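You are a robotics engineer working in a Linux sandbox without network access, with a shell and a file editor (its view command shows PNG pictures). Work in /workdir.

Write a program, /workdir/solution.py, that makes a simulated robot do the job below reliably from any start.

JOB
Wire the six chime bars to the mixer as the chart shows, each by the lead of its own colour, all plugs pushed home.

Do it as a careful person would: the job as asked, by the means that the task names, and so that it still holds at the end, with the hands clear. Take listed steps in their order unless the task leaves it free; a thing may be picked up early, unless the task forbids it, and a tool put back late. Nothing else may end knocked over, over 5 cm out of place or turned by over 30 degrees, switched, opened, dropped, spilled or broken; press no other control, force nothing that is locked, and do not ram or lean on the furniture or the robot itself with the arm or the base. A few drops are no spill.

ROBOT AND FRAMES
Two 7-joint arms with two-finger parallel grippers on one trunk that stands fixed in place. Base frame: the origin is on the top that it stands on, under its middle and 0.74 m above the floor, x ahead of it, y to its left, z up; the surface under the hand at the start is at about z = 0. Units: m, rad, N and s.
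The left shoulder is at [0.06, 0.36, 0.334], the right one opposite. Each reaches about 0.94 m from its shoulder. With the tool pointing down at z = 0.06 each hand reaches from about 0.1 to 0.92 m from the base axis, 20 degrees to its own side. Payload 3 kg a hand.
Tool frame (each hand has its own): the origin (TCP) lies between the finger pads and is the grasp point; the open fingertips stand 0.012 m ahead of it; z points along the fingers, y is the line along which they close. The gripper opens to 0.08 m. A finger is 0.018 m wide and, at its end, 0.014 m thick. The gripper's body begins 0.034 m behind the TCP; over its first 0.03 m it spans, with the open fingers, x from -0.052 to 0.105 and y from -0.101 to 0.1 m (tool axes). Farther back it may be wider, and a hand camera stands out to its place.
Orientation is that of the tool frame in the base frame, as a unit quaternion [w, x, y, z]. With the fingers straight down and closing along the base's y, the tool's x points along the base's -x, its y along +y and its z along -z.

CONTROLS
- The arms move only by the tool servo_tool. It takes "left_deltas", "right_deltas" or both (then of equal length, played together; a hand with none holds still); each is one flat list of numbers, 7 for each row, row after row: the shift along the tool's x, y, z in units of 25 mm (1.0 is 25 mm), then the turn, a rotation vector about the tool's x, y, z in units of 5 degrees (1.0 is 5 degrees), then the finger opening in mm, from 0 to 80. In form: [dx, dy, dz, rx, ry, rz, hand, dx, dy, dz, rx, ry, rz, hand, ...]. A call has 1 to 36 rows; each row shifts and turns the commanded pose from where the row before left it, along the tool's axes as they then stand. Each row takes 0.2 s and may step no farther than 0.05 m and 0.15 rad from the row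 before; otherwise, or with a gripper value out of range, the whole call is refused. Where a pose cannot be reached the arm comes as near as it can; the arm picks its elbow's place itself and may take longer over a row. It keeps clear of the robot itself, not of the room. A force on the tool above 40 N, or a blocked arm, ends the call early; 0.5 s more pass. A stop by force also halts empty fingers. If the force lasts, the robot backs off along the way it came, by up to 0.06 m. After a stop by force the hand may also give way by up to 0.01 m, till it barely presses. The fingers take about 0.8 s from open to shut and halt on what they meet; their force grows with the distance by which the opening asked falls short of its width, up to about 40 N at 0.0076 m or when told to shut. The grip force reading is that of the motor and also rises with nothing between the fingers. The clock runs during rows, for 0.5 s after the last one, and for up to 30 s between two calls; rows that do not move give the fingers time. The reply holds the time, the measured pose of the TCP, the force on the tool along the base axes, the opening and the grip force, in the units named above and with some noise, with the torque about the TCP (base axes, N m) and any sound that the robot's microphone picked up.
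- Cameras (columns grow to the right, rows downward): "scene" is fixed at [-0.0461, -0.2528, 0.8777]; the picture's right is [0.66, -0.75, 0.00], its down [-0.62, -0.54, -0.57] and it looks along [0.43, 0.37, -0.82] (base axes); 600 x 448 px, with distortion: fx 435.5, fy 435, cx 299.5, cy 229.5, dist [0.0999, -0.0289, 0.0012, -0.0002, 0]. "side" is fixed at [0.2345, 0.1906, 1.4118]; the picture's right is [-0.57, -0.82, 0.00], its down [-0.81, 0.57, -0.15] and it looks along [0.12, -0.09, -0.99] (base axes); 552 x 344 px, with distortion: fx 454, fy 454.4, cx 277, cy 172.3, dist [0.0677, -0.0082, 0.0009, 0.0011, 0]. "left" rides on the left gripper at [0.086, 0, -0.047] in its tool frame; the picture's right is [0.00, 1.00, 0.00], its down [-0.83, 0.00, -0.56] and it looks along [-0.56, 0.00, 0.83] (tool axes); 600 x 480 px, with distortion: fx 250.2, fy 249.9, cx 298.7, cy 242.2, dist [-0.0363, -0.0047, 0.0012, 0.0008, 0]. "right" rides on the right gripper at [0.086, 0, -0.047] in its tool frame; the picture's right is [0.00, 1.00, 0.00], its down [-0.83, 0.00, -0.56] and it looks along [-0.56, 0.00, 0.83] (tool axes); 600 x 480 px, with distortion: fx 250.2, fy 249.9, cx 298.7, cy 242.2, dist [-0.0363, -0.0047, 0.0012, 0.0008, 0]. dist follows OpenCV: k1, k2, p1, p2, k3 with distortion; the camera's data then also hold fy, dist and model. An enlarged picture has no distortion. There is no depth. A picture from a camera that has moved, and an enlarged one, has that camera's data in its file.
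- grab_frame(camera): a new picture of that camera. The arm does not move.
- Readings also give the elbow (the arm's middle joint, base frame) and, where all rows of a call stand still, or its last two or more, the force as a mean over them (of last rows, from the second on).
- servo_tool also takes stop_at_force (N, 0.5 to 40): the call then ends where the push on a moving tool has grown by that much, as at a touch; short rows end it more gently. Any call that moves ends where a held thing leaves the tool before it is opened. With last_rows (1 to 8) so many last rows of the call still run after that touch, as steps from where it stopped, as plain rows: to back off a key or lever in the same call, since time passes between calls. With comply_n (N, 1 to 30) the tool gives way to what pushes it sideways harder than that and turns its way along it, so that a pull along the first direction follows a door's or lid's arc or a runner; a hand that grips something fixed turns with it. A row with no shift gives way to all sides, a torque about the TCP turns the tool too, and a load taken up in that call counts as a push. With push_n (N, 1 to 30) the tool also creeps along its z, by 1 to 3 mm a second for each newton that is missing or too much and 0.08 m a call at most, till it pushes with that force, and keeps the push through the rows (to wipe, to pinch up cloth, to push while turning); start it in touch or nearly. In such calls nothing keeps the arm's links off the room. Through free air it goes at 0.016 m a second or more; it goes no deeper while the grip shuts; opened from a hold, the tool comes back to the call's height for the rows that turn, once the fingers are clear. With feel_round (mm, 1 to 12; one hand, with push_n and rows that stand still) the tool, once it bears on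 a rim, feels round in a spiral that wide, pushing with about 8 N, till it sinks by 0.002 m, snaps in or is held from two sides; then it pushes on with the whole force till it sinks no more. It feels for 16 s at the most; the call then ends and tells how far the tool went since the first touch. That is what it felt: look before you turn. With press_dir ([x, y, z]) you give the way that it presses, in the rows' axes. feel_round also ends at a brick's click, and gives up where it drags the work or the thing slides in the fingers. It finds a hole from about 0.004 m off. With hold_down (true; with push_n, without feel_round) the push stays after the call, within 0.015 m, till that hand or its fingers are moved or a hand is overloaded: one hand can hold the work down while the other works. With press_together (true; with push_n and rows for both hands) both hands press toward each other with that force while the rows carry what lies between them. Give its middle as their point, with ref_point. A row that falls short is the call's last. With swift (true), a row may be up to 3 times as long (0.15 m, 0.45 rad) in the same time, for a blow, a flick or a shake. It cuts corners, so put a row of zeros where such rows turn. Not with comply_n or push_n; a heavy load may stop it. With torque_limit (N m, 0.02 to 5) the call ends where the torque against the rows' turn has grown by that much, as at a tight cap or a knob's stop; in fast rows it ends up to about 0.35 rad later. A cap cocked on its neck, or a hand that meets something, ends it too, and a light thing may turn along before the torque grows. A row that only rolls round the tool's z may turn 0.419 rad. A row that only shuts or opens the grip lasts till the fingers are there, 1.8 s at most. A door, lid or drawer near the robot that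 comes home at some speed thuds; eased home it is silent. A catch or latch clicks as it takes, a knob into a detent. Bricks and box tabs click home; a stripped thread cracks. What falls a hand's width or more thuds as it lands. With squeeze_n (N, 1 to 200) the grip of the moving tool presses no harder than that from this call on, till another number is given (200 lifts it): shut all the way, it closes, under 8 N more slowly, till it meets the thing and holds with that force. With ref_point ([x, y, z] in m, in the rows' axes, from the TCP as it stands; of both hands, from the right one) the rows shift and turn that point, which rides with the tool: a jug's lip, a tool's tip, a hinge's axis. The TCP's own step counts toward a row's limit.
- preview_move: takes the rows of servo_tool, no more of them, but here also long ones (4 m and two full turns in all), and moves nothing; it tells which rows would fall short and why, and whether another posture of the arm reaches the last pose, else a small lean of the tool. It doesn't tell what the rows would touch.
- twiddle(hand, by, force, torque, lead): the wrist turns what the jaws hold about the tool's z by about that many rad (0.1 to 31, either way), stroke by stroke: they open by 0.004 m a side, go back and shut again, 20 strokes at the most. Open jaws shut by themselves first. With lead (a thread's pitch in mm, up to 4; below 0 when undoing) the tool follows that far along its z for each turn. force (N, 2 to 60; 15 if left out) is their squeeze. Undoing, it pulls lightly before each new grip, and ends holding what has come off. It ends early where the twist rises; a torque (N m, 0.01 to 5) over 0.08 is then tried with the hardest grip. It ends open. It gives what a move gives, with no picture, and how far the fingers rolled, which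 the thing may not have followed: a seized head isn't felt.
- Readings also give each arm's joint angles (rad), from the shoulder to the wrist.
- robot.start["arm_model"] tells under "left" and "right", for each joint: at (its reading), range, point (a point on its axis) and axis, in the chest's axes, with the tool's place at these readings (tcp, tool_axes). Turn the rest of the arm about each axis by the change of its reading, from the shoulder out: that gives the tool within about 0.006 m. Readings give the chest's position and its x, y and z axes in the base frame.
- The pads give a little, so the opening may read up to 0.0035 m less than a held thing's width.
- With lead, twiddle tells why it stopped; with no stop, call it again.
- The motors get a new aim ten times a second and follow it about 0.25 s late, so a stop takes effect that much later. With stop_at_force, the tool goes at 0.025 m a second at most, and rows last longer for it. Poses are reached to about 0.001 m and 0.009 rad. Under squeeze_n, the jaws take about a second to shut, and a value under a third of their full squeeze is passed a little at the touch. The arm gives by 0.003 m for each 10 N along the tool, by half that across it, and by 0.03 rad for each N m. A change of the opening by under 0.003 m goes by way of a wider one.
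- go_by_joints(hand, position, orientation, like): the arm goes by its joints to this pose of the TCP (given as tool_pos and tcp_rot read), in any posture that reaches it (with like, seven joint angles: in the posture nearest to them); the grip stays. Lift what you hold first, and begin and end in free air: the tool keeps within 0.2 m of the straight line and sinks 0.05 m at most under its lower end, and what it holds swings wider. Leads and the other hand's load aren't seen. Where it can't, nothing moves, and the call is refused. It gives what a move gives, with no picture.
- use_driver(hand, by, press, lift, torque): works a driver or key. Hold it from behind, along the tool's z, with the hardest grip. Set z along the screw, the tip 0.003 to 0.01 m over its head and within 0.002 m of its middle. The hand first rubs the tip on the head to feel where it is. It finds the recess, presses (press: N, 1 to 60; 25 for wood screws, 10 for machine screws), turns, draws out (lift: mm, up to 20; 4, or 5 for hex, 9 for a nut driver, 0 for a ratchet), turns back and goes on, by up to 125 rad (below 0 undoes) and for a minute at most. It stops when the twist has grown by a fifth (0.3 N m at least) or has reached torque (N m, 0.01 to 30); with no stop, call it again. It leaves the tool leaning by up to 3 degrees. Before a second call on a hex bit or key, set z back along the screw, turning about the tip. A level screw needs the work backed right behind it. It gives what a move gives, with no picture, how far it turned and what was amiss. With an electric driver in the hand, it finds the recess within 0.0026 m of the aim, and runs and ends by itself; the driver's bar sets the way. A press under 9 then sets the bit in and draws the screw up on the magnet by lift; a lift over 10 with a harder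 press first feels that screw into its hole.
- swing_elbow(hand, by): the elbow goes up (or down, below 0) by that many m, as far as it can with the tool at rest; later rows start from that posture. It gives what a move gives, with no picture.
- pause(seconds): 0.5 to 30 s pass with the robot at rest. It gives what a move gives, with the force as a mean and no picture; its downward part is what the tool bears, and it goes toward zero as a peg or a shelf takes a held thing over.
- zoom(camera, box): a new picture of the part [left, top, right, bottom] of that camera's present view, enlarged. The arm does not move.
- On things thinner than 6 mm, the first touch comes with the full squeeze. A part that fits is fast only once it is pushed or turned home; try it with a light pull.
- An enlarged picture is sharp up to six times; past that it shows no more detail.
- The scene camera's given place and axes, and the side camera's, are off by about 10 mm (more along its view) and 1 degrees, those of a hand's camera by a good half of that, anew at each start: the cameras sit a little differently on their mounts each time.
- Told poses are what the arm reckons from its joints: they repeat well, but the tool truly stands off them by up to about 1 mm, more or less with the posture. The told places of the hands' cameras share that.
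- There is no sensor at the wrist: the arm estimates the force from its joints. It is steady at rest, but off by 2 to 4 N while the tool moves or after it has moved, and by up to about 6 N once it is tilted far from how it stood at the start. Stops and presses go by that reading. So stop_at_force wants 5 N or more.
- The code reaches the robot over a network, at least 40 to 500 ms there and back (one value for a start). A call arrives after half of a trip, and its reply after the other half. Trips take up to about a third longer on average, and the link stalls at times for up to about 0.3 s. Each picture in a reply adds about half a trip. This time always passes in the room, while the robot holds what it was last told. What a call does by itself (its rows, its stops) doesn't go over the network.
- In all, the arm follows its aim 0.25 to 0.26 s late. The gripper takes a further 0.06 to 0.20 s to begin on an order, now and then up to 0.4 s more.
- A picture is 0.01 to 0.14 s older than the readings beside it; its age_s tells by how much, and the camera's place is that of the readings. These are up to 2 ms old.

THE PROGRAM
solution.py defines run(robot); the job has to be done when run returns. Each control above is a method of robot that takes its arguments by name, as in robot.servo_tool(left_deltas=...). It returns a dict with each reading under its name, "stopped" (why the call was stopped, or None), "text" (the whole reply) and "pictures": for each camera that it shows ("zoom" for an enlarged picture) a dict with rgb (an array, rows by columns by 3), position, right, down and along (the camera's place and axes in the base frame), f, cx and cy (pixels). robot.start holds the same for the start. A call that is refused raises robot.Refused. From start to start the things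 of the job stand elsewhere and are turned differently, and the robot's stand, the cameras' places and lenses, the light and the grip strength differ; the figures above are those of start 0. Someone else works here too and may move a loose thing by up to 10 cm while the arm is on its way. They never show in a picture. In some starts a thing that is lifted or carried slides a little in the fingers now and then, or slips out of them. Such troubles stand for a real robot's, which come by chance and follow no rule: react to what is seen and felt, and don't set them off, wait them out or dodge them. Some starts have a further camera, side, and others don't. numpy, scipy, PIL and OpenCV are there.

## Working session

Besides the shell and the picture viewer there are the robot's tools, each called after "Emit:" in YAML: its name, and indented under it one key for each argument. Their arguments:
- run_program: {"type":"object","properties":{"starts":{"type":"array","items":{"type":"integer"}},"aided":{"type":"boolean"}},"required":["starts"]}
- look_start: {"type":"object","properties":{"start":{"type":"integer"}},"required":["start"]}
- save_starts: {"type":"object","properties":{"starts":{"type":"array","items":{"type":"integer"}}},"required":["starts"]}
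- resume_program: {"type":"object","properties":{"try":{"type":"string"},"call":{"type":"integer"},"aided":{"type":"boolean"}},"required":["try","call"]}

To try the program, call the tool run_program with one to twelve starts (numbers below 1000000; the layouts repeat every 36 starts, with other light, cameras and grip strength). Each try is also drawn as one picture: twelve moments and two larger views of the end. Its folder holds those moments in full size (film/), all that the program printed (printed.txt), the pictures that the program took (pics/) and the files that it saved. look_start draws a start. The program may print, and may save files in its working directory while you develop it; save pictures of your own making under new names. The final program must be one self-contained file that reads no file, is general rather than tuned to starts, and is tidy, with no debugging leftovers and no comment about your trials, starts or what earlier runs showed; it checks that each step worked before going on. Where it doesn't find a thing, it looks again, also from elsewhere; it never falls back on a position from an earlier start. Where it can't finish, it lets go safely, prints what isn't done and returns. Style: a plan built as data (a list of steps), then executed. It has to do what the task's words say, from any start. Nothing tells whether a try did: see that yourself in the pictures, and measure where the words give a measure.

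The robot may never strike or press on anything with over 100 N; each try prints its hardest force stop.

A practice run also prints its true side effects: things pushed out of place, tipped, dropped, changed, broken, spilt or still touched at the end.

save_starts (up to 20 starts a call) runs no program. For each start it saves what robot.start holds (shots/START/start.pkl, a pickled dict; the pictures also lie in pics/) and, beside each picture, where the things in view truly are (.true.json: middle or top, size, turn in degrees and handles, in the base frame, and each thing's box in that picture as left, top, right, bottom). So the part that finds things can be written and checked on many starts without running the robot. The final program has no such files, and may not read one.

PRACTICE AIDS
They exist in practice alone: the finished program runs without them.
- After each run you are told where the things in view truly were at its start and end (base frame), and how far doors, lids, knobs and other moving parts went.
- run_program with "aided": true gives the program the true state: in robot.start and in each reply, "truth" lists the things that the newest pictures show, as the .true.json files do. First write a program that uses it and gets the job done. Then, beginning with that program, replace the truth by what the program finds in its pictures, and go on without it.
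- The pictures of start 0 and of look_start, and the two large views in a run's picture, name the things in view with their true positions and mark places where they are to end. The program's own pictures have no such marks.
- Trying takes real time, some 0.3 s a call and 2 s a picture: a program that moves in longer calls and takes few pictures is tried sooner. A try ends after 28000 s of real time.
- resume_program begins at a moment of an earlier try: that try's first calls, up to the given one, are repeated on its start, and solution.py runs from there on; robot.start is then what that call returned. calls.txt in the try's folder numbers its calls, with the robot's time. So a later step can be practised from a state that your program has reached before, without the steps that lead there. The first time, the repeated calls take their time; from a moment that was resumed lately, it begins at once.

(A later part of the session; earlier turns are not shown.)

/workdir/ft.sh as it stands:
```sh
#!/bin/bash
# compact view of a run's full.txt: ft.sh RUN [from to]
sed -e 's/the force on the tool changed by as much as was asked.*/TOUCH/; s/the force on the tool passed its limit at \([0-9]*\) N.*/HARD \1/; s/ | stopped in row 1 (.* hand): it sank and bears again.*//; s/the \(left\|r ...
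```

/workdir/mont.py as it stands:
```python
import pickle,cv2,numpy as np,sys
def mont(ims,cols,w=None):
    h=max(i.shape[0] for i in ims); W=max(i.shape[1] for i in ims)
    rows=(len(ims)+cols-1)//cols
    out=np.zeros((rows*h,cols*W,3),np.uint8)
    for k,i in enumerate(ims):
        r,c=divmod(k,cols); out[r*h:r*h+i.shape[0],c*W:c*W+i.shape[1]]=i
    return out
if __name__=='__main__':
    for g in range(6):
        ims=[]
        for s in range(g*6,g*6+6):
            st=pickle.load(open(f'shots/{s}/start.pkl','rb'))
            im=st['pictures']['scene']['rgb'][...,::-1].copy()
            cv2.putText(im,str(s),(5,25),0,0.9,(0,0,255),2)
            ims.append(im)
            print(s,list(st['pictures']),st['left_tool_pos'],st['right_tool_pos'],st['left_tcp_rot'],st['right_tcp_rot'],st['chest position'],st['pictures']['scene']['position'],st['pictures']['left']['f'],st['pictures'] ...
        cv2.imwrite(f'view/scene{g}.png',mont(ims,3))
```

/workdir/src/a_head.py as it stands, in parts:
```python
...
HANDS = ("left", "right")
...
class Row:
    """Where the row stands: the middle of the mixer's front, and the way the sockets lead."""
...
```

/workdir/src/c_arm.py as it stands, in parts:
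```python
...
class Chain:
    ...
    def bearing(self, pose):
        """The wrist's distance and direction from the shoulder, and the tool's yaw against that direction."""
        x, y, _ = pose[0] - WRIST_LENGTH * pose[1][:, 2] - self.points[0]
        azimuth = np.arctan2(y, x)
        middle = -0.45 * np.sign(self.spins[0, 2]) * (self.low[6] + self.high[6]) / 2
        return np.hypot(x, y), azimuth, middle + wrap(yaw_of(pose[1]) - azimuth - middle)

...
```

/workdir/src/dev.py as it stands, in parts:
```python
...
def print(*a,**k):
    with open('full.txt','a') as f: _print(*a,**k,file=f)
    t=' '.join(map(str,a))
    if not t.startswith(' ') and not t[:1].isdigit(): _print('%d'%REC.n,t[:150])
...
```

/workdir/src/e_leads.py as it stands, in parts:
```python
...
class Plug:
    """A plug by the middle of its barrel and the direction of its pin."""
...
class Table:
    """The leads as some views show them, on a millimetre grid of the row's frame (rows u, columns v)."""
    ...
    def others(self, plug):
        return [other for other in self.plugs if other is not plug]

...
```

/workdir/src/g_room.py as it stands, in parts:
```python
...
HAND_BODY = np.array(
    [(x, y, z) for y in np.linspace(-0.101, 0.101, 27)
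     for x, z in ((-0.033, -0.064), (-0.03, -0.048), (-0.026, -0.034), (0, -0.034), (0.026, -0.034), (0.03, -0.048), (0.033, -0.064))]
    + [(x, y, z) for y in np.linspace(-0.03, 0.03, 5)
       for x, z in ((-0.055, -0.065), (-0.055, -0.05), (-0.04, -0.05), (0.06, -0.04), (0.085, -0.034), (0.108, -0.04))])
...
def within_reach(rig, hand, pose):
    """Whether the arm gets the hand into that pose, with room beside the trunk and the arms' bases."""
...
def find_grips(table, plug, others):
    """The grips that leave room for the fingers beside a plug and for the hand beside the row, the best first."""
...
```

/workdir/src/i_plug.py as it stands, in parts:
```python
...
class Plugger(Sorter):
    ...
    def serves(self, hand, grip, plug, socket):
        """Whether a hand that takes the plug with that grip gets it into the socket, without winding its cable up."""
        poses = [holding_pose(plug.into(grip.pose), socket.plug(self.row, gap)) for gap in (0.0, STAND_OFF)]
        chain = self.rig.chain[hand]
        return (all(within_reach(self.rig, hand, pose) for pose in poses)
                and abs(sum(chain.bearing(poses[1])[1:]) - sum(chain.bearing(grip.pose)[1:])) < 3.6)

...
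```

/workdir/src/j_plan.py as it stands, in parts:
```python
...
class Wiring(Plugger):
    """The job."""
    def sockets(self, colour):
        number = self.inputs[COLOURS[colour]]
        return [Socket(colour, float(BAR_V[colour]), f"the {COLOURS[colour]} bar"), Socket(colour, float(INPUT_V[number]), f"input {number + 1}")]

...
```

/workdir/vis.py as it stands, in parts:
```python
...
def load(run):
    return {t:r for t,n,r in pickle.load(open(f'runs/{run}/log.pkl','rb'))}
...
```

View /workdir/runs/012_start11/film.png

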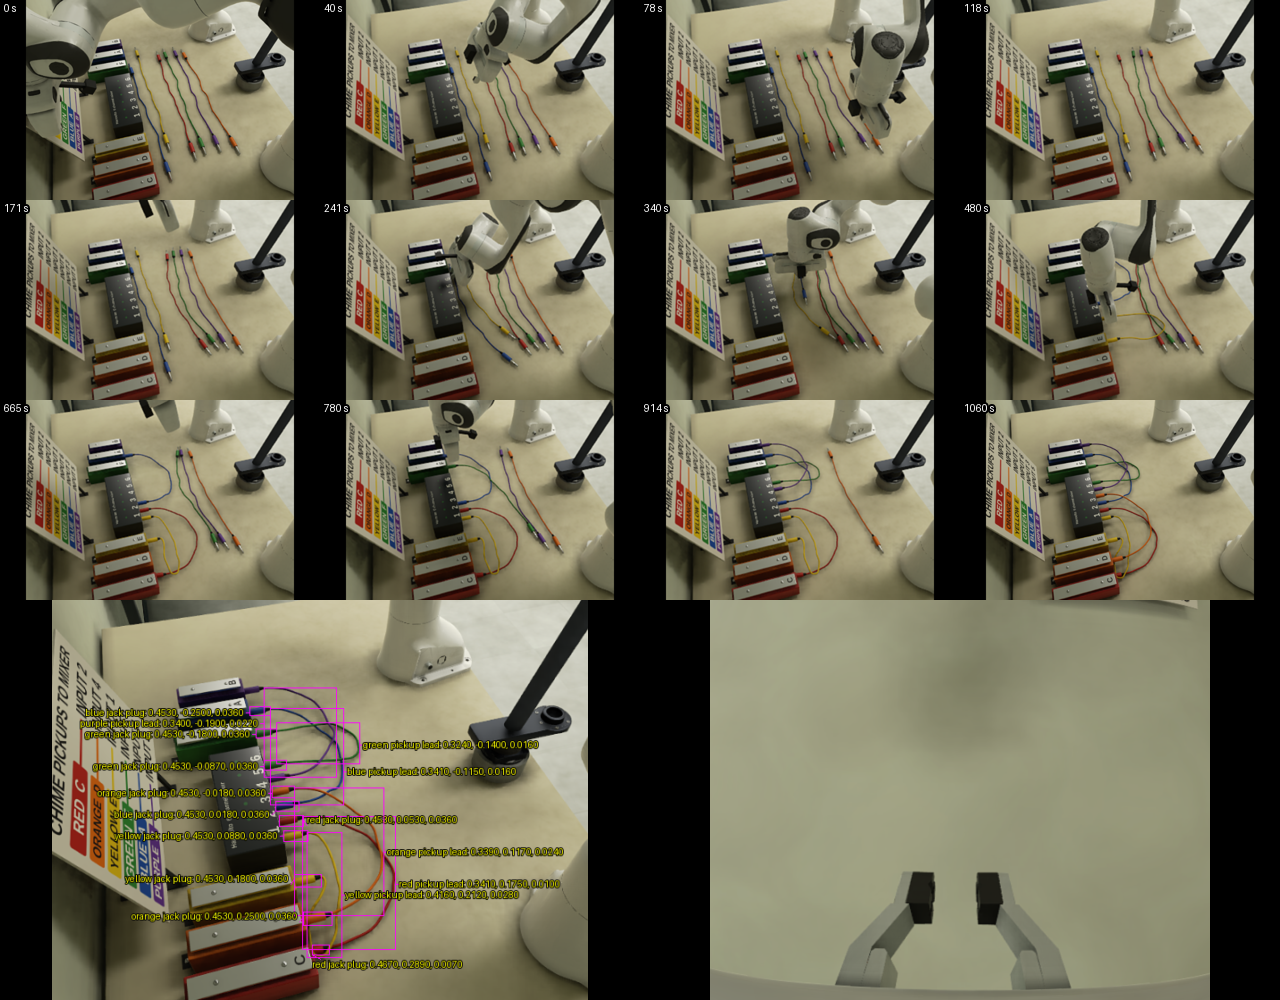

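```bash
cd /workdir; cat dm.py; python3 dm.py 2 'runs/012_start11/map287.png' 'runs/012_start11/map302.png' 'runs/012_start11/map328.png' 'runs/012_start11/map368.png'; cp view/a.png view/b.png; python3 - <<'E'
import cv2,numpy as np
R='runs/012_start11/'
a=cv2.imread(R+'dbg307_close.jpg');b=np.hstack([cv2.imread(R+'dbg314_held.jpg'),cv2.imread(R+'dbg321_seated.jpg')])
c=cv2.imread(R+'dbg373_close.jpg');d=np.hstack([cv2.imread(R+'dbg380_held.jpg'),cv2.imread(R+'dbg387_seated.jpg')])
cv2.imwrite('view/a.png',np.hstack([np.vstack([a,b]),np.vstack([c,d])])[::1,::1])
E
```

```text
import sys,glob,cv2,numpy as np,os
files=[]
for a in sys.argv[2:]: files+=sorted(glob.glob('/workdir/runs/'+a))
cols=int(sys.argv[1]); ims=[]
for f in files:
    im=cv2.imread(f); w=1800//cols; im=cv2.resize(im,(w,int(im.shape[0]*w/im.shape[1])),interpolation=cv2.INTER_AREA)
    t=f.split('/runs/')[1].replace('_start','s'); cv2.putText(im,t,(4,16),0,0.5,(0,0,0),3); cv2.putText(im,t,(4,16),0,0.5,(255,255,255),1); ims.append(im)
h=max(i.shape[0] for i in ims); ims=[np.pad(i,((0,h-i.shape[0]),(0,0),(0,0))) for i in ims]
while len(ims)%cols: ims.append(0*ims[0])
cv2.imwrite('/workdir/view/a.png',np.vstack([np.hstack(ims[i:i+cols]) for i in range(0,len(ims),cols)])); print(len(files))Traceback (most recent call last):
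  File "/workdir/dm.py", line 8, in <module>
    h=max(i.shape[0] for i in ims); ims=[np.pad(i,((0,h-i.shape[0]),(0,0),(0,0))) for i in ims]
ValueError: max() iterable argument is empty
```

View /workdir/view/b.png

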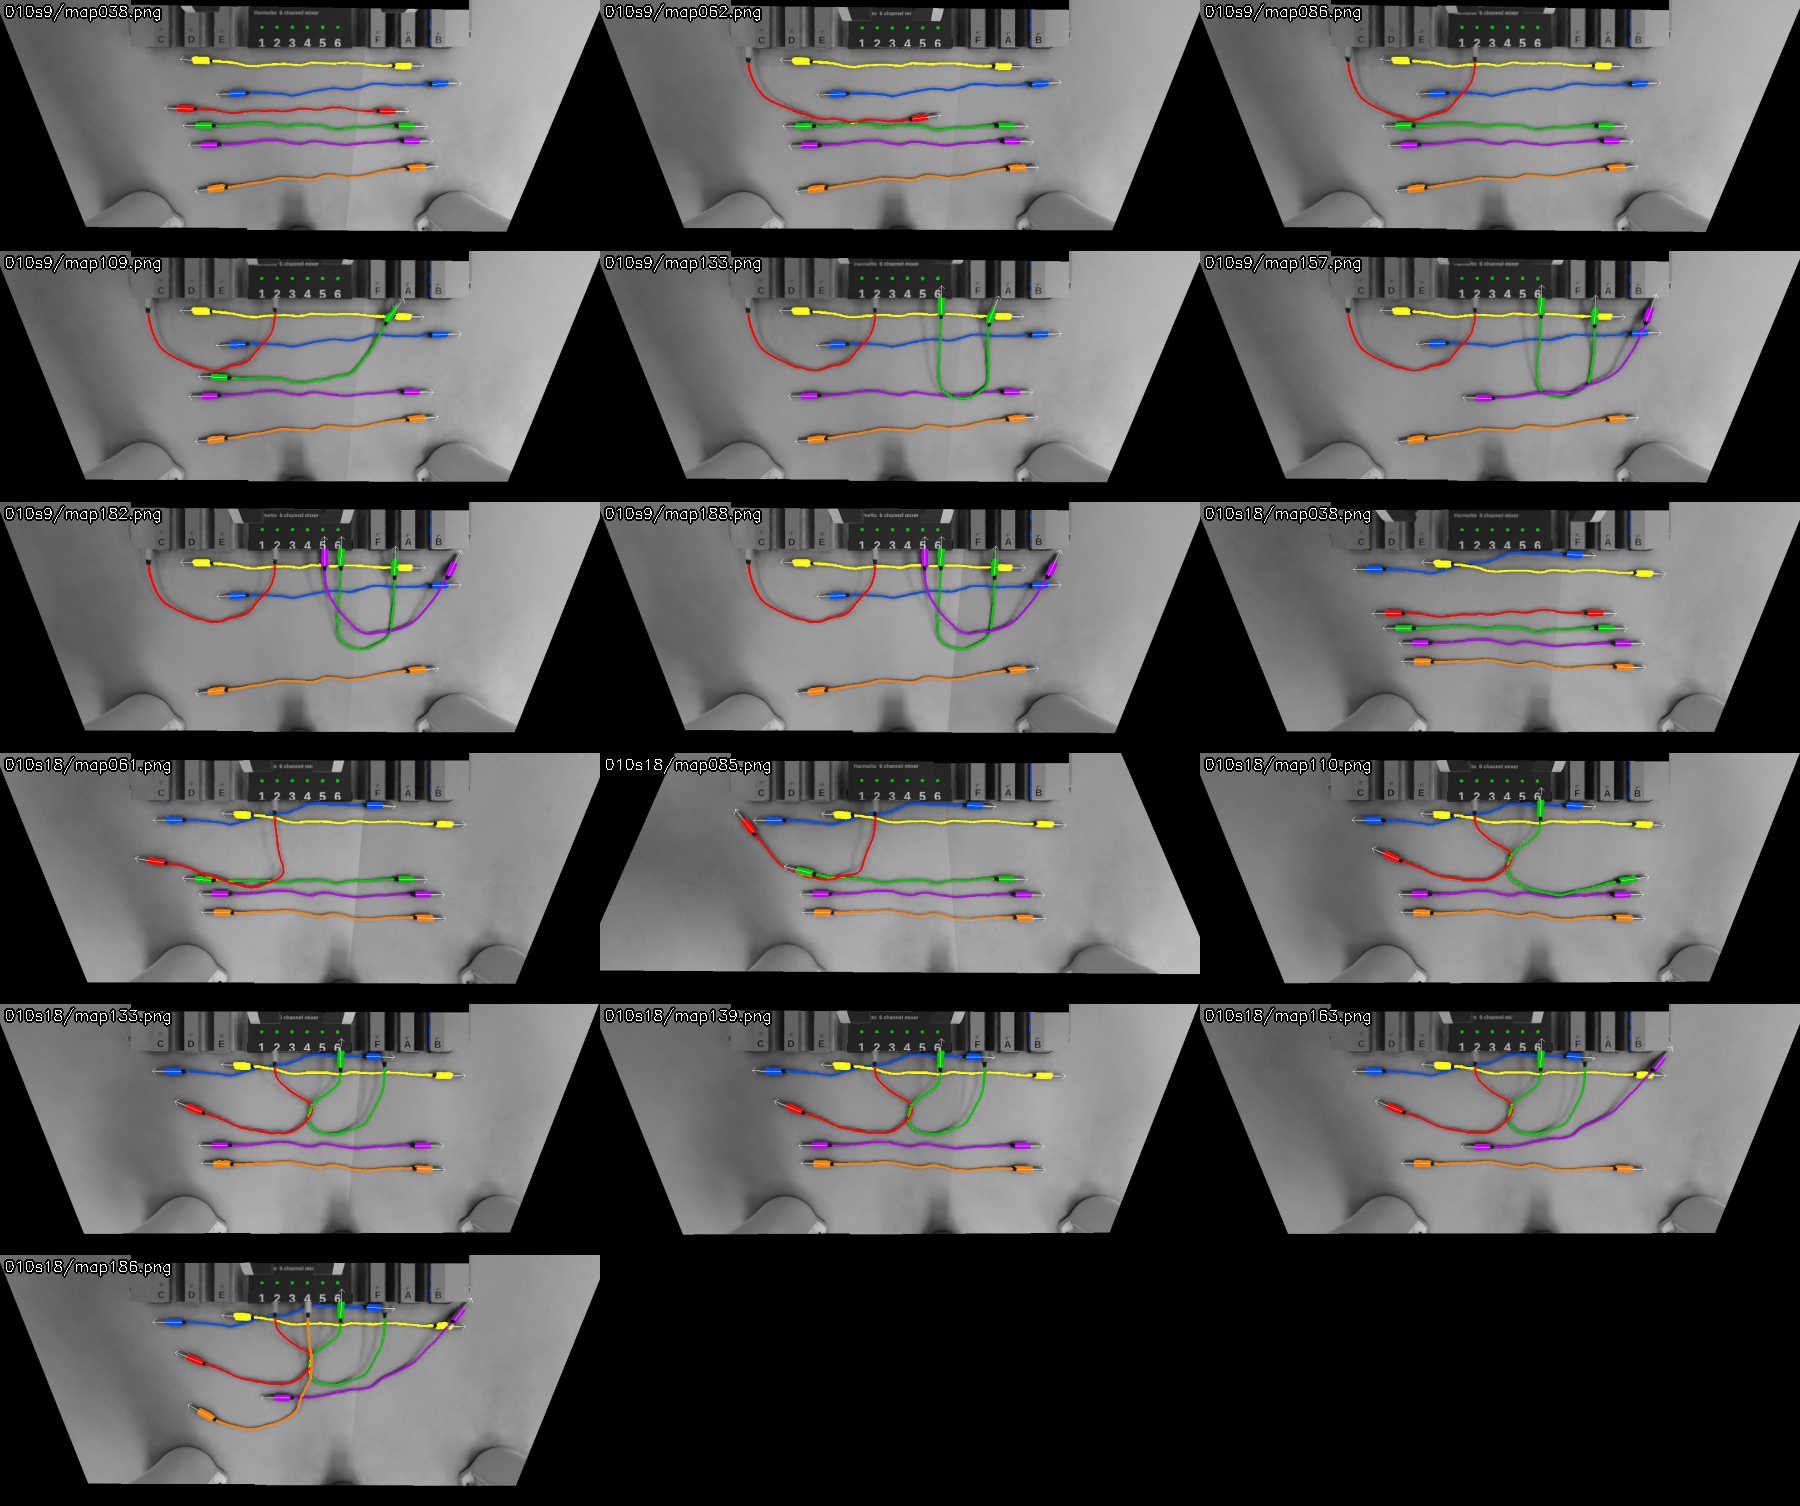

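View /workdir/view/a.png

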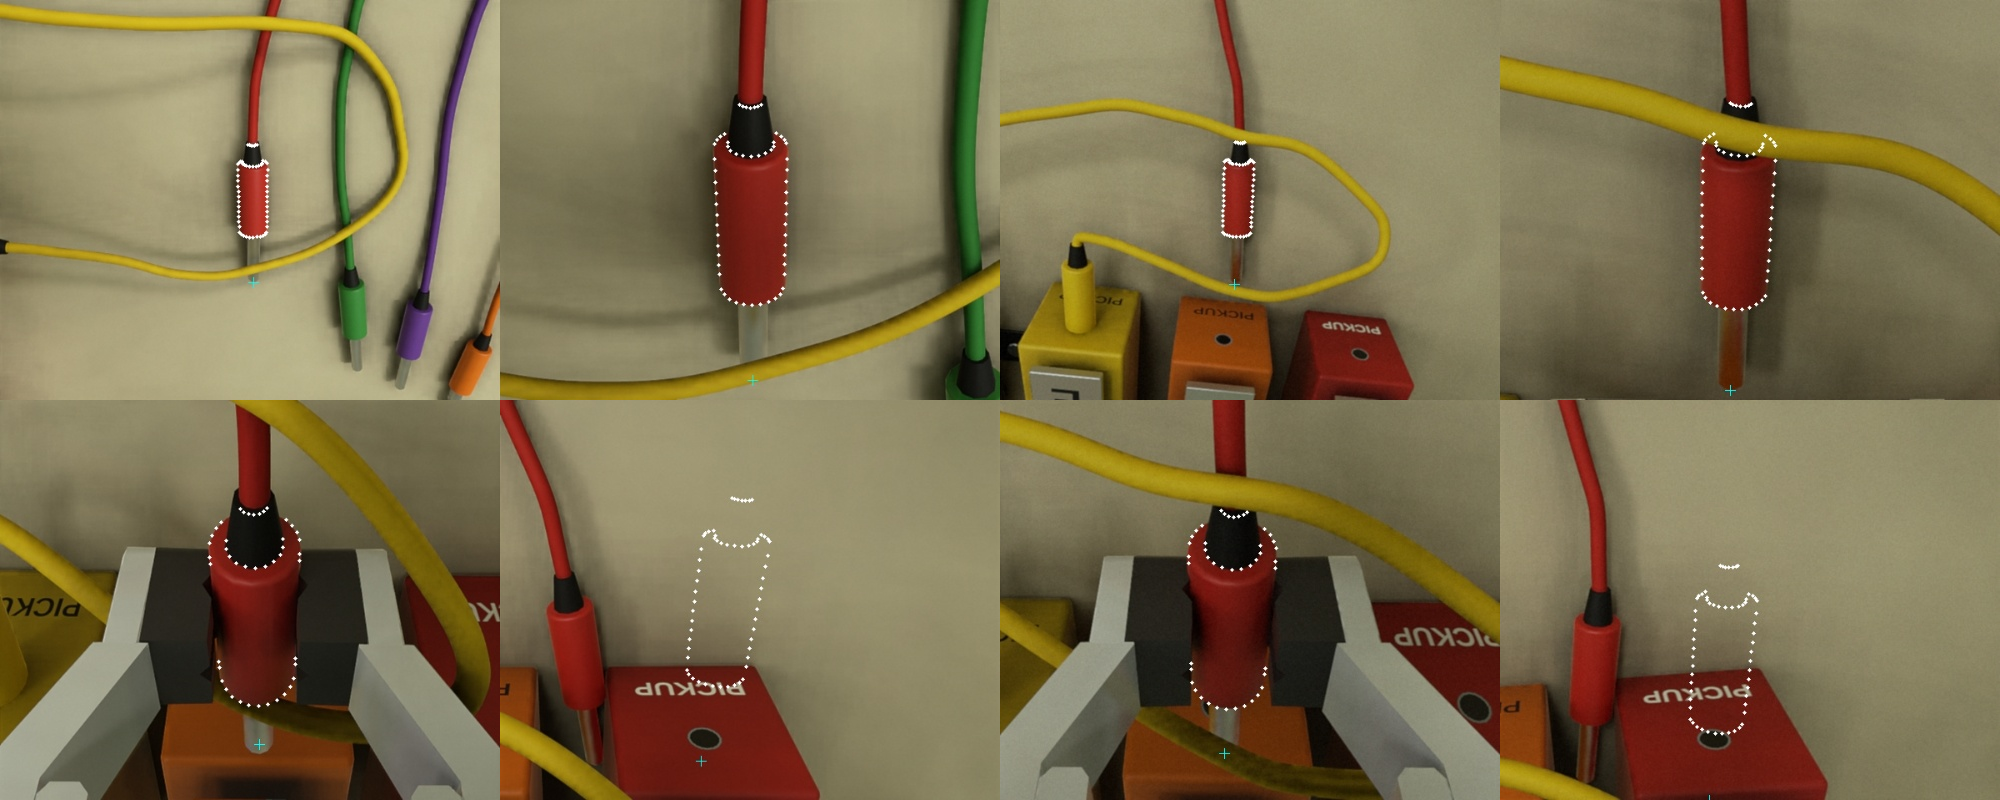

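```bash
cd /workdir; python3 dm.py 3 '012_start11/map1[5-9]*.png' '012_start11/map[2-6]*.png'; ./ft.sh 012_start13 0 420 | grep -v "TOUCH\|was \[\|  seated \[\|grip \[" | cut -c1-130
```

```text
19
38 t=43 rake right orange [-252  232    7] at [-239  184    1] pitch -0.00 cost 2.8 [-17   0]
50 t=63 rake right orange [-259  231    7] at [-248  174    1] pitch -0.00 cost 3.0 [-12   0]
61 t=77 rake right orange [-261  232    7] at [-251  154    1] pitch -0.00 cost 3.2 [-12   0]
  # 65 84.0 row 4 : HARD 40
72 t=90 rake right orange [-262  231    7] at [-254  164    4] pitch -0.35 cost 3.5 [-12   0]
83 t=106 rake left purple [-213 -169    7] at [-191 -165    6] pitch -0.00 cost 0.0 [-29   0]
94 t=124 rake right orange [-266  232    7] at [-258  145    1] pitch -0.00 cost 3.4 [-12   0]
106 t=142 rake right purple [-207  291    7] at [-188  233    1] pitch -0.00 cost 3.0 [-31   0]
117 t=157 rake right purple [-223  290    7] at [-210  222    1] pitch -0.00 cost 3.1 [-12   0]
128 t=171 rake right purple [-224  290    7] at [-211  203    1] pitch -0.00 cost 3.4 [-12   0]
  # 132 178.1 row 4 : HARD 40
139 t=184 rake right purple [-225  291    7] at [-211  184    1] pitch -0.00 cost 3.7 [-12   0]
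  # 143 191.9 row 4 : HARD 40
150 t=198 rake right purple [-225  290    7] at [-213  163    1] pitch -0.00 cost 4.0 [-12   0]
161 t=212 rake right purple [-225  290    7] at [-218  213    1] pitch -0.00 cost 3.2 [-12   0]
172 t=226 rake right purple [-227  290    7] at [-221  193    1] pitch -0.00 cost 3.5 [-12   0]
183 t=240 rake right purple [-227  290    7] at [-221  173    1] pitch -0.00 cost 3.8 [-12   0]
194 t=253 rake right purple [-227  290    7] at [-222  153    1] pitch -0.00 cost 4.2 [-12   0]
205 t=267 rake right purple [-228  290    7] at [-225  163    4] pitch -0.35 cost 4.3 [-12   0]
216 t=283 rake right purple [-229  288    7] at [-228  142    1] pitch -0.00 cost 4.3 [-12   0]
227 t=300 rake right purple [-229  288    7] at [-229  202    1] pitch -0.00 cost 3.4 [-12   0]
238 t=314 rake right green [-169  195    7] at [-147  191    6] pitch -0.00 cost 0.0 [-45   0]
248 t=327 rake left green [-142 -264    7] at [-121 -238    6] pitch -0.00 cost 0.9 [-70   0]
259 t=346 rake right yellow [-105  340    7] at [-79 292   1] pitch -0.00 cost 2.8 [-55   0]
  # 264 356.6 row 4 : HARD 40
271 t=365 rake right yellow [-161  327    7] at [-122  272    1] pitch -0.00 cost 3.0 [-40   0]
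282 t=381 rake left red [ -67 -306    7] at [ -45 -302    6] pitch -0.00 cost 0.0 [-88   0]
293 t=404 rake left red [-149 -285    7] at [-117 -282    6] pitch -0.00 cost 0.0 [-36   0]
303 t=418 rake right red [-41 150   7] at [-19 146  11] pitch -0.60 cost 0.6 [-116    0]
314 t=438 rake right yellow [-28 -95   7] at [-11 -71  11] pitch -0.50 cost 1.4 [-116    0]
324 t=455 rake right yellow [-123 -102    7] at [-96 -98   6] pitch -0.00 cost 0.0 [-29   0]
334 t=470 rake left blue [ -18 -286    7] at [   5 -138    7] pitch -0.68 cost 5.0 [-55   0]
346 t=489 rake left blue [ -24 -281    7] at [ -23 -237    3] pitch 0.25 cost 3.0 [-55   0]
357 t=508 rake left blue [ -91 -284    7] at [ -68 -280    6] pitch -0.00 cost 0.0 [-30   0]
371 t=525 plug the blue bar left blue [-119 -279    7] at [-117 -274    2] pitch -0.00 cost 0.0 [0 0]
  376 close blue [ 291.6 -277.7    4.9] [-0.289 -0.957  0.012] score 0.89
  383 held blue [-3.8 -1.6  8.3] [-1.    -0.012 -0.017] score 1.00
  # 387 556.5 went [0.0123, -0.0004, 0.0001] | heard: snap
  mouth [-0.  -0.3  0.2] gap -0.0025 [34.6 -0.1 -0. ] True
  390 seated blue [ 394.4 -251.4   35.1] [1.    0.002 0.006] score 0.56
395 t=564 drag left blue [-73  97   7] at [-146  -53    1] pitch -0.00 cost 5.7 [ -24 -214]
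  pinch 0.0027 0.0055
  # 404 585.5 left hand out of reach, approached as far as the arm can: row 22 (row 22: the arm would meet the other arm; short by
  # 407 588.8 left hand out of reach, approached as far as the arm can: row 1 (row 1: the arm would meet the other arm; short by 0
  # 408 589.5 left hand out of reach, approached as far as the arm can: row 1 (row 1: the arm would meet the other arm; short by 0
412 t=593 plug input 3 left blue [-111  -54    7] at [-115  -57    4] pitch -0.00 cost 1.0 [0 0]
  417 close blue [299.5 -54.4   7. ] [ 0.733  0.68  -0.035] score 0.89
```

View /workdir/view/a.png

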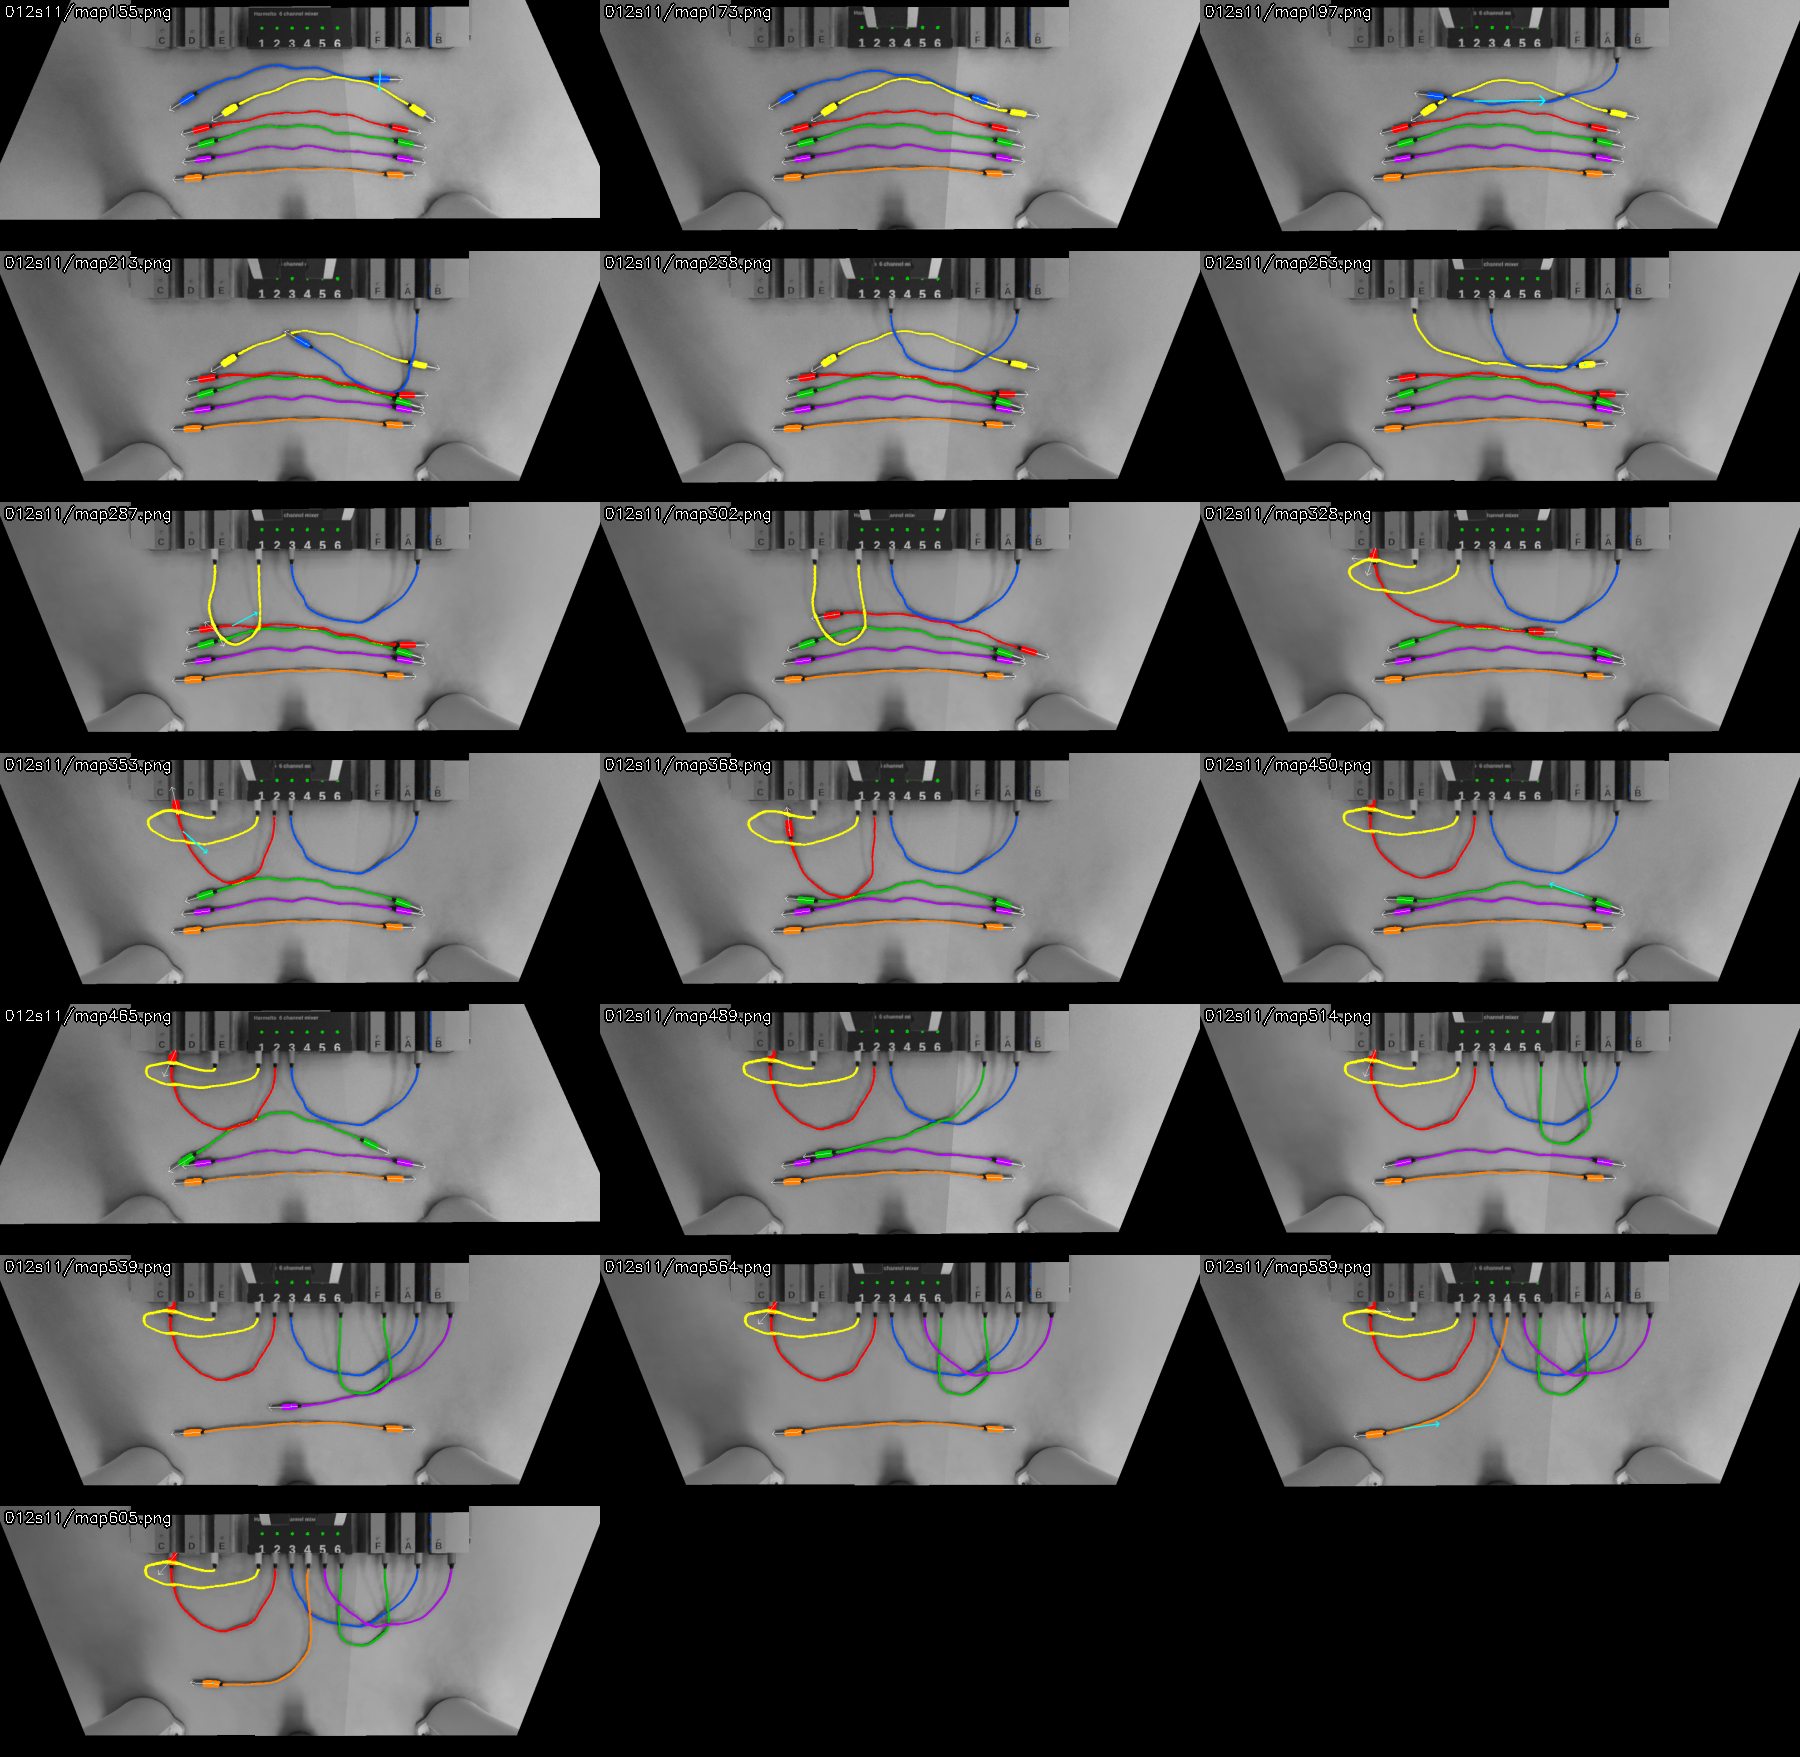

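```bash
cd /workdir; ./ft.sh 012_start13 412 | grep -v "TOUCH\|was \[\|  seated \[\|grip \[\|close\|held\|mouth\|seated" | cut -c1-130;  python3 dm.py 4 '012_start13/map038.png' '012_start13/map3[57]*.png' '012_start13/map39*.png' '012_start13/map[4-9]*.png'; 
```

```text
412 t=593 plug input 3 left blue [-111  -54    7] at [-115  -57    4] pitch -0.00 cost 1.0 [0 0]
  # 428 617.6 went [0.0183, 0.0003, 0.0001] | heard: snap
436 t=625 plug input 1 left yellow [-144 -114    7] at [-143 -109    4] pitch -0.00 cost 1.0 [0 0]
  # 452 652.5 went [0.0182, -0.0001, 0.0004] | heard: snap
460 t=660 drag right yellow [-186  318    7] at [-179  261    1] pitch -0.00 cost 0.4 [ 12 -59]
  # 466 674.2 row 4 : HARD 40
  pinch 0.0029 0.0010
476 t=687 plug the yellow bar right yellow [-174  260    7] at [-174  255    2] pitch -0.00 cost 0.0 [0 0]
  # 492 716.0 went [0.0124, 0.0003, 0.0001] | heard: snap
500 t=723 drag right red [-146  158    7] at [-133   12    1] pitch -0.00 cost 1.4 [-74 -51]
  pinch 0.0031 0.0012
515 t=746 plug the red bar right red [-144   92    7] at [-147   88    4] pitch -0.00 cost 1.0 [0 0]
  # 531 771.9 went [0.0124, -0.0001, 0.0004] | heard: snap
539 t=780 plug input 2 left red [-170  -70    7] at [-169  -65    4] pitch -0.00 cost 1.0 [0 0]
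  # 556 809.1 went [0.0184, 0.0002, -0.0005] | heard: snap
564 t=816 plug the green bar left green [-202 -213    7] at [-201 -208    2] pitch -0.00 cost 0.0 [0 0]
  # 580 850.0 went [0.0126, 0.0001, 0.0] | heard: snap
588 t=857 plug input 6 right green [-208  181    7] at [-208  176    2] pitch -0.00 cost 0.0 [0 0]
  # 605 887.0 went [0.0182, 0.0, -0.0002] | heard: snap
613 t=894 plug the purple bar left purple [-240 -169    7] at [-240 -164    2] pitch -0.00 cost 0.0 [0 0]
  # 630 923.7 went [0.018, 0.0001, 0.0001] | heard: snap
638 t=932 plug input 5 right purple [-234   23    7] at [-234   18    2] pitch -0.00 cost 0.0 [0 0]
  # 655 962.7 went [0.0121, 0.0, 0.0003] | heard: snap
663 t=970 drag right orange [-267  231    7] at [-277  184    1] pitch -0.00 cost 0.2 [-10 -39]
  # 668 977.1 row 4 : HARD 40
  pinch 0.0031 0.0010
678 t=988 plug the orange bar right orange [-281  191    7] at [-281  186    2] pitch -0.00 cost 0.0 [0 0]
  # 694 1014.7 went [0.0123, 0.0003, 0.0001] | heard: snap
702 t=1022 drag right orange [-264  -92    7] at [-230   32    1] pitch -0.00 cost 1.2 [32 32]
  # 707 1033.5 row 4 : HARD 40
  pinch 0.0032 0.0012
717 t=1046 drag right orange [-244  -60    7] at [-238   68    1] pitch -0.00 cost 1.2 [24 38]
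  # 722 1054.7 row 4 : HARD 40
  pinch 0.0032 0.0012
732 t=1068 drag right orange [-238  -11    7] at [-265  104    1] pitch -0.00 cost 1.1 [10 44]
  pinch 0.0032 0.0011
748 t=1090 drag right orange [-253   27    7] at [-277  132    1] pitch -0.00 cost 1.0 [15 24]
  pinch 0.0031 0.0007
764 t=1112 drag right orange [-259   47    7] at [-283  152    1] pitch -0.00 cost 1.0 [35 27]
  pinch 0.0032 0.0011
780 t=1134 drag right orange [-259   76    7] at [-184  279    1] pitch -0.00 cost 3.0 [13 25]
797 t=1158 drag right orange [-265   81    7] at [-286  166    1] pitch -0.00 cost 0.7 [ 24 -15]
  # 799 1166.3 right hand out of reach, approached as far as the arm can: row 7 (row 7: the arm would meet the robot's body; short
wire the orange lead: the right hand didn't get to [0.12 0.17 0.14]
805 t=1173 drag right orange [-264   81    7] at [-172  285    1] pitch -0.00 cost 3.1 [10 44]
820 t=1199 drag right orange [-279  126    7] at [-170  313    1] pitch -0.00 cost 3.0 [16 24]
835 t=1221 rake right orange [-290  146    7] at [-267  150    7] pitch 0.13 cost 0.1 [-37   0]
wire the orange lead: there is no way to get at the orange lead
wire the orange lead: there is no way to get at the orange lead
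wire the orange lead: there is no way to get at the orange lead
wire the orange lead: there is no way to get at the orange lead
wire the orange lead: there is no way to get at the orange lead
wire the orange lead: there is no way to get at the orange lead
Not plugged in: input 4
real time 1596, in calls 1521
27
```

View /workdir/view/a.png

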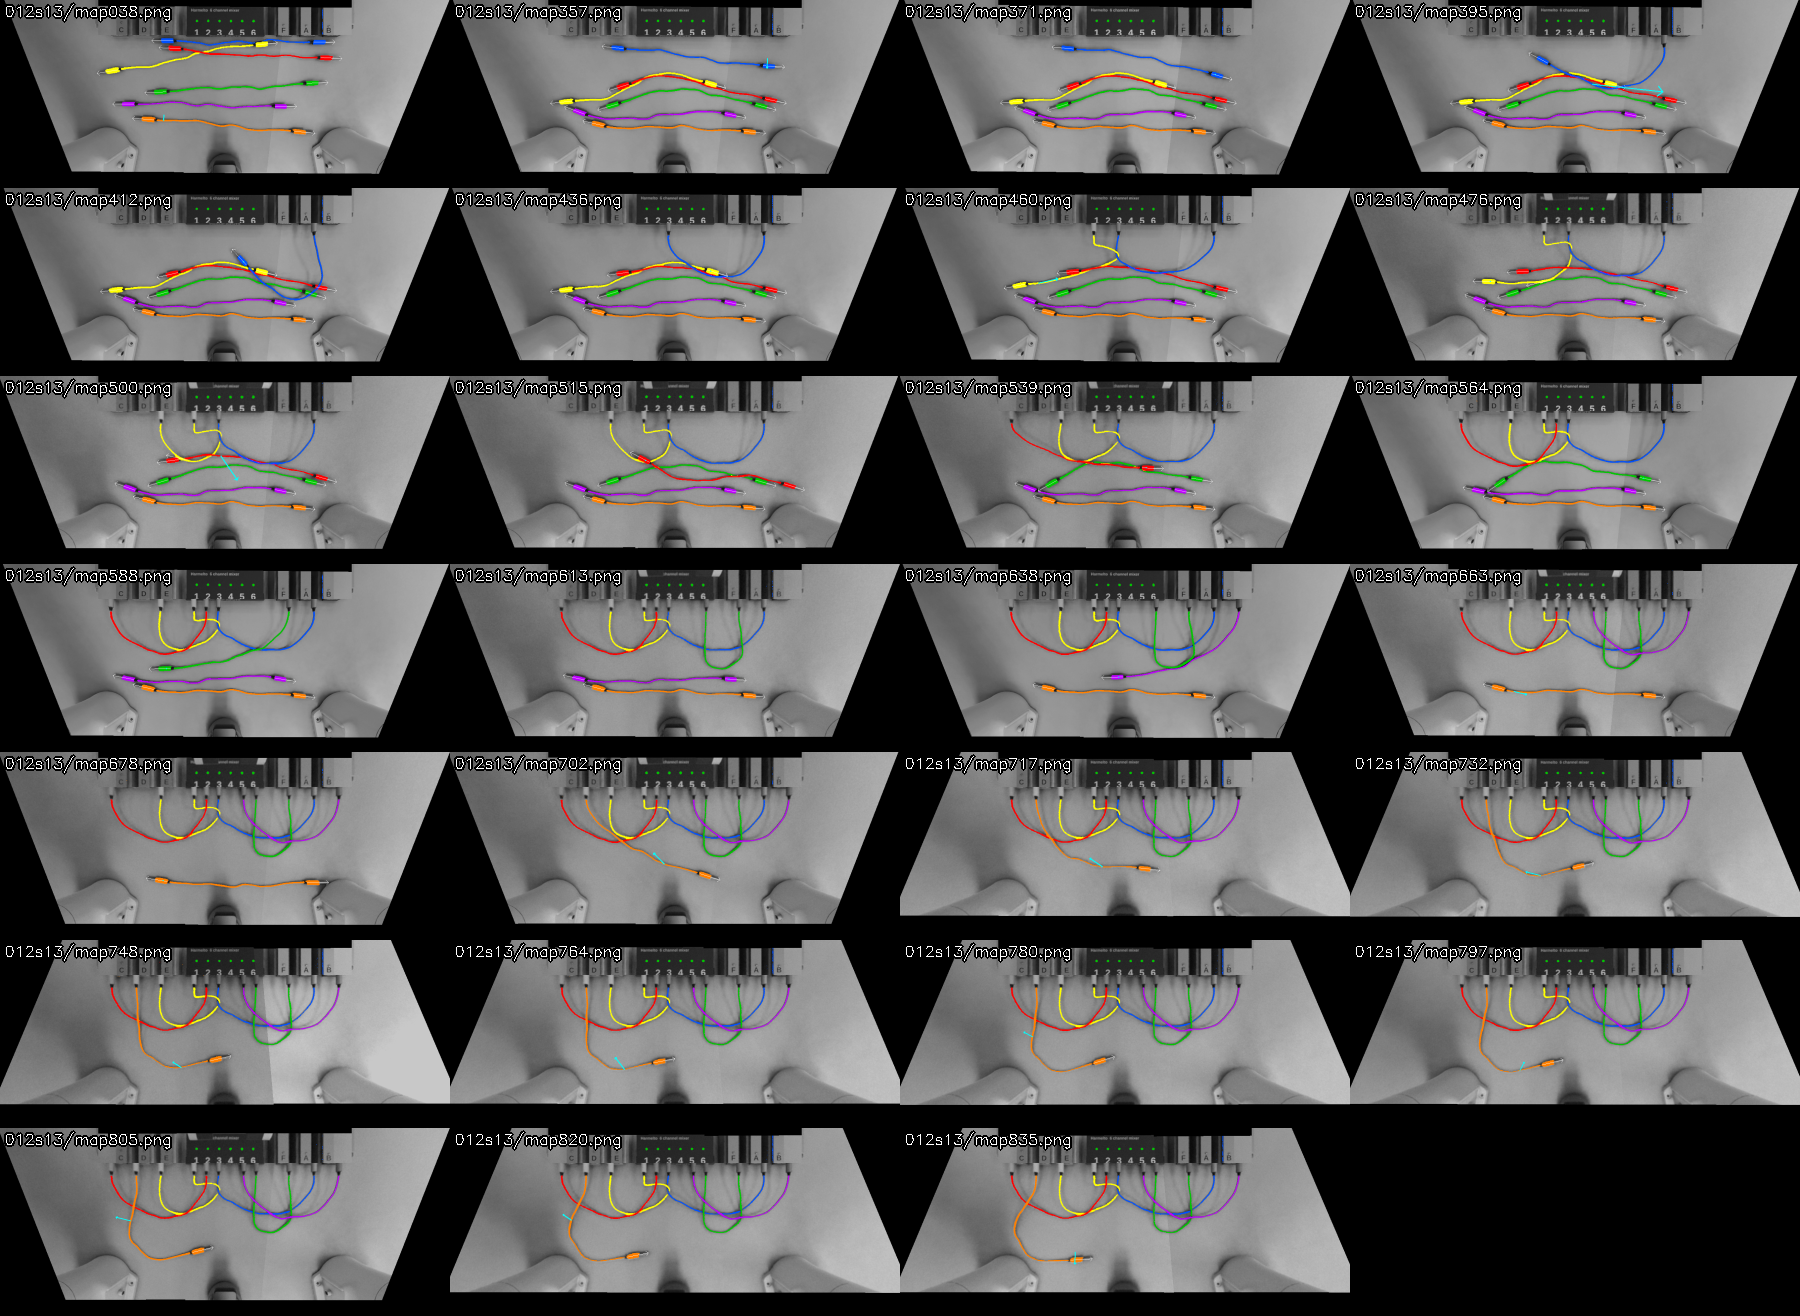

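```bash
cd /workdir; cat >> lib.py <<'E'

class FakeRobot:
    class Refused(Exception): pass
    def __init__(s,start): s.start=start
def fakejob(run,inputs=None):
    st,log=pickle.load(open(f'/workdir/runs/{run}/log.pkl','rb'))
    for p in st['pictures'].values(): p['rgb']=np.full((480,600,3),150,np.uint8)
    job=Wiring(FakeRobot(st)); job.inputs=dict(red=1,orange=3,yellow=0,green=5,blue=2,purple=4); job.hand='right'
    return job
def loadtab(path):
    d=pickle.load(open(path,'rb')); t=Table.__new__(Table); t.row=Row(**d['row']); t.corner=d['corner']; t.labels=d['labels']; t.plugs=[Plug(**p) for p in d['plugs']]
    t.seen=np.ones(t.labels.shape,bool); t.bright=np.full(t.labels.shape,0.7,np.float32); t.height=np.full(t.labels.shape,0.006)
    return t
E
cat > /tmp/t.py <<'E'
from lib import *
job=fakejob('012_start13')
for n in (702,717,732,748,764):
    t=loadtab(f'runs/012_start13/tab{n}.pkl'); job.row=t.row; job.table=t
    p=[p for p in t.plugs if p.colour==1][0]; s=job.sockets(1)[1]
    g=find_grips(t,p,t.others(p))
    print(n,t.row,np.round(p.centre,3),round(p.yaw,2),len(g),[(h,within_reach(job.rig,h,g[0].pose),job.serves(h,g[0],p,s),np.round(job.rig.chain[h].bearing(g[0].pose),2)) for h in HANDS])
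    pose=g[0].pose; body=(pose[0] + HAND_BODY @ pose[1].T)[:, :2]; print('   body',np.linalg.norm(body,axis=1).min(),np.linalg.norm(pose[0][:2]))
E
./py /tmp/t.py
```

```text
702 Row(x=np.float64(0.4094349402213419), y=np.float64(-0.0008782606028457068), yaw=np.float64(0.0007363877520358456)) [ 0.145 -0.093  0.007] -1.89 10 [('left', False, np.True_, array([ 0.46, -1.38, -0.51])), ('right', False, np.False_, array([0.29, 1.26, 3.13]))]
   body 0.06591197194174989 0.1709353695699884
717 Row(x=np.float64(0.4094349402213419), y=np.float64(-0.0008782606028457068), yaw=np.float64(0.0007363877520358456)) [ 0.165 -0.061  0.007] -1.67 10 [('left', False, np.True_, array([ 0.43, -1.32, -0.35])), ('right', False, np.False_, array([0.32, 1.24, 3.37]))]
   body 0.07010102675951255 0.1751674574769633
732 Row(x=np.float64(0.4094349402213419), y=np.float64(-0.0008782606028457068), yaw=np.float64(0.0007363877520358456)) [ 0.171 -0.012  0.007] -1.34 10 [('left', False, np.True_, array([ 0.38, -1.28, -0.06])), ('right', False, np.True_, array([ 0.37,  1.27, -2.61]))]
   body 0.06445371692394394 0.17048026696025576
748 Row(x=np.float64(0.4094349402213419), y=np.float64(-0.0008782606028457068), yaw=np.float64(0.0007363877520358456)) [0.157 0.026 0.007] -1.35 10 [('left', False, np.True_, array([ 0.34, -1.29, -0.06])), ('right', False, np.True_, array([ 0.4 ,  1.33, -2.68]))]
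   body 0.0577060205484359 0.15859341054087145
764 Row(x=np.float64(0.4094349402213419), y=np.float64(-0.0008782606028457068), yaw=np.float64(0.0007363877520358456)) [0.15  0.045 0.007] -1.38 10 [('left', False, np.True_, array([ 0.32, -1.29, -0.09])), ('right', False, np.True_, array([ 0.42,  1.36, -2.74]))]
   body 0.055085459218571865 0.15724698812885568
```

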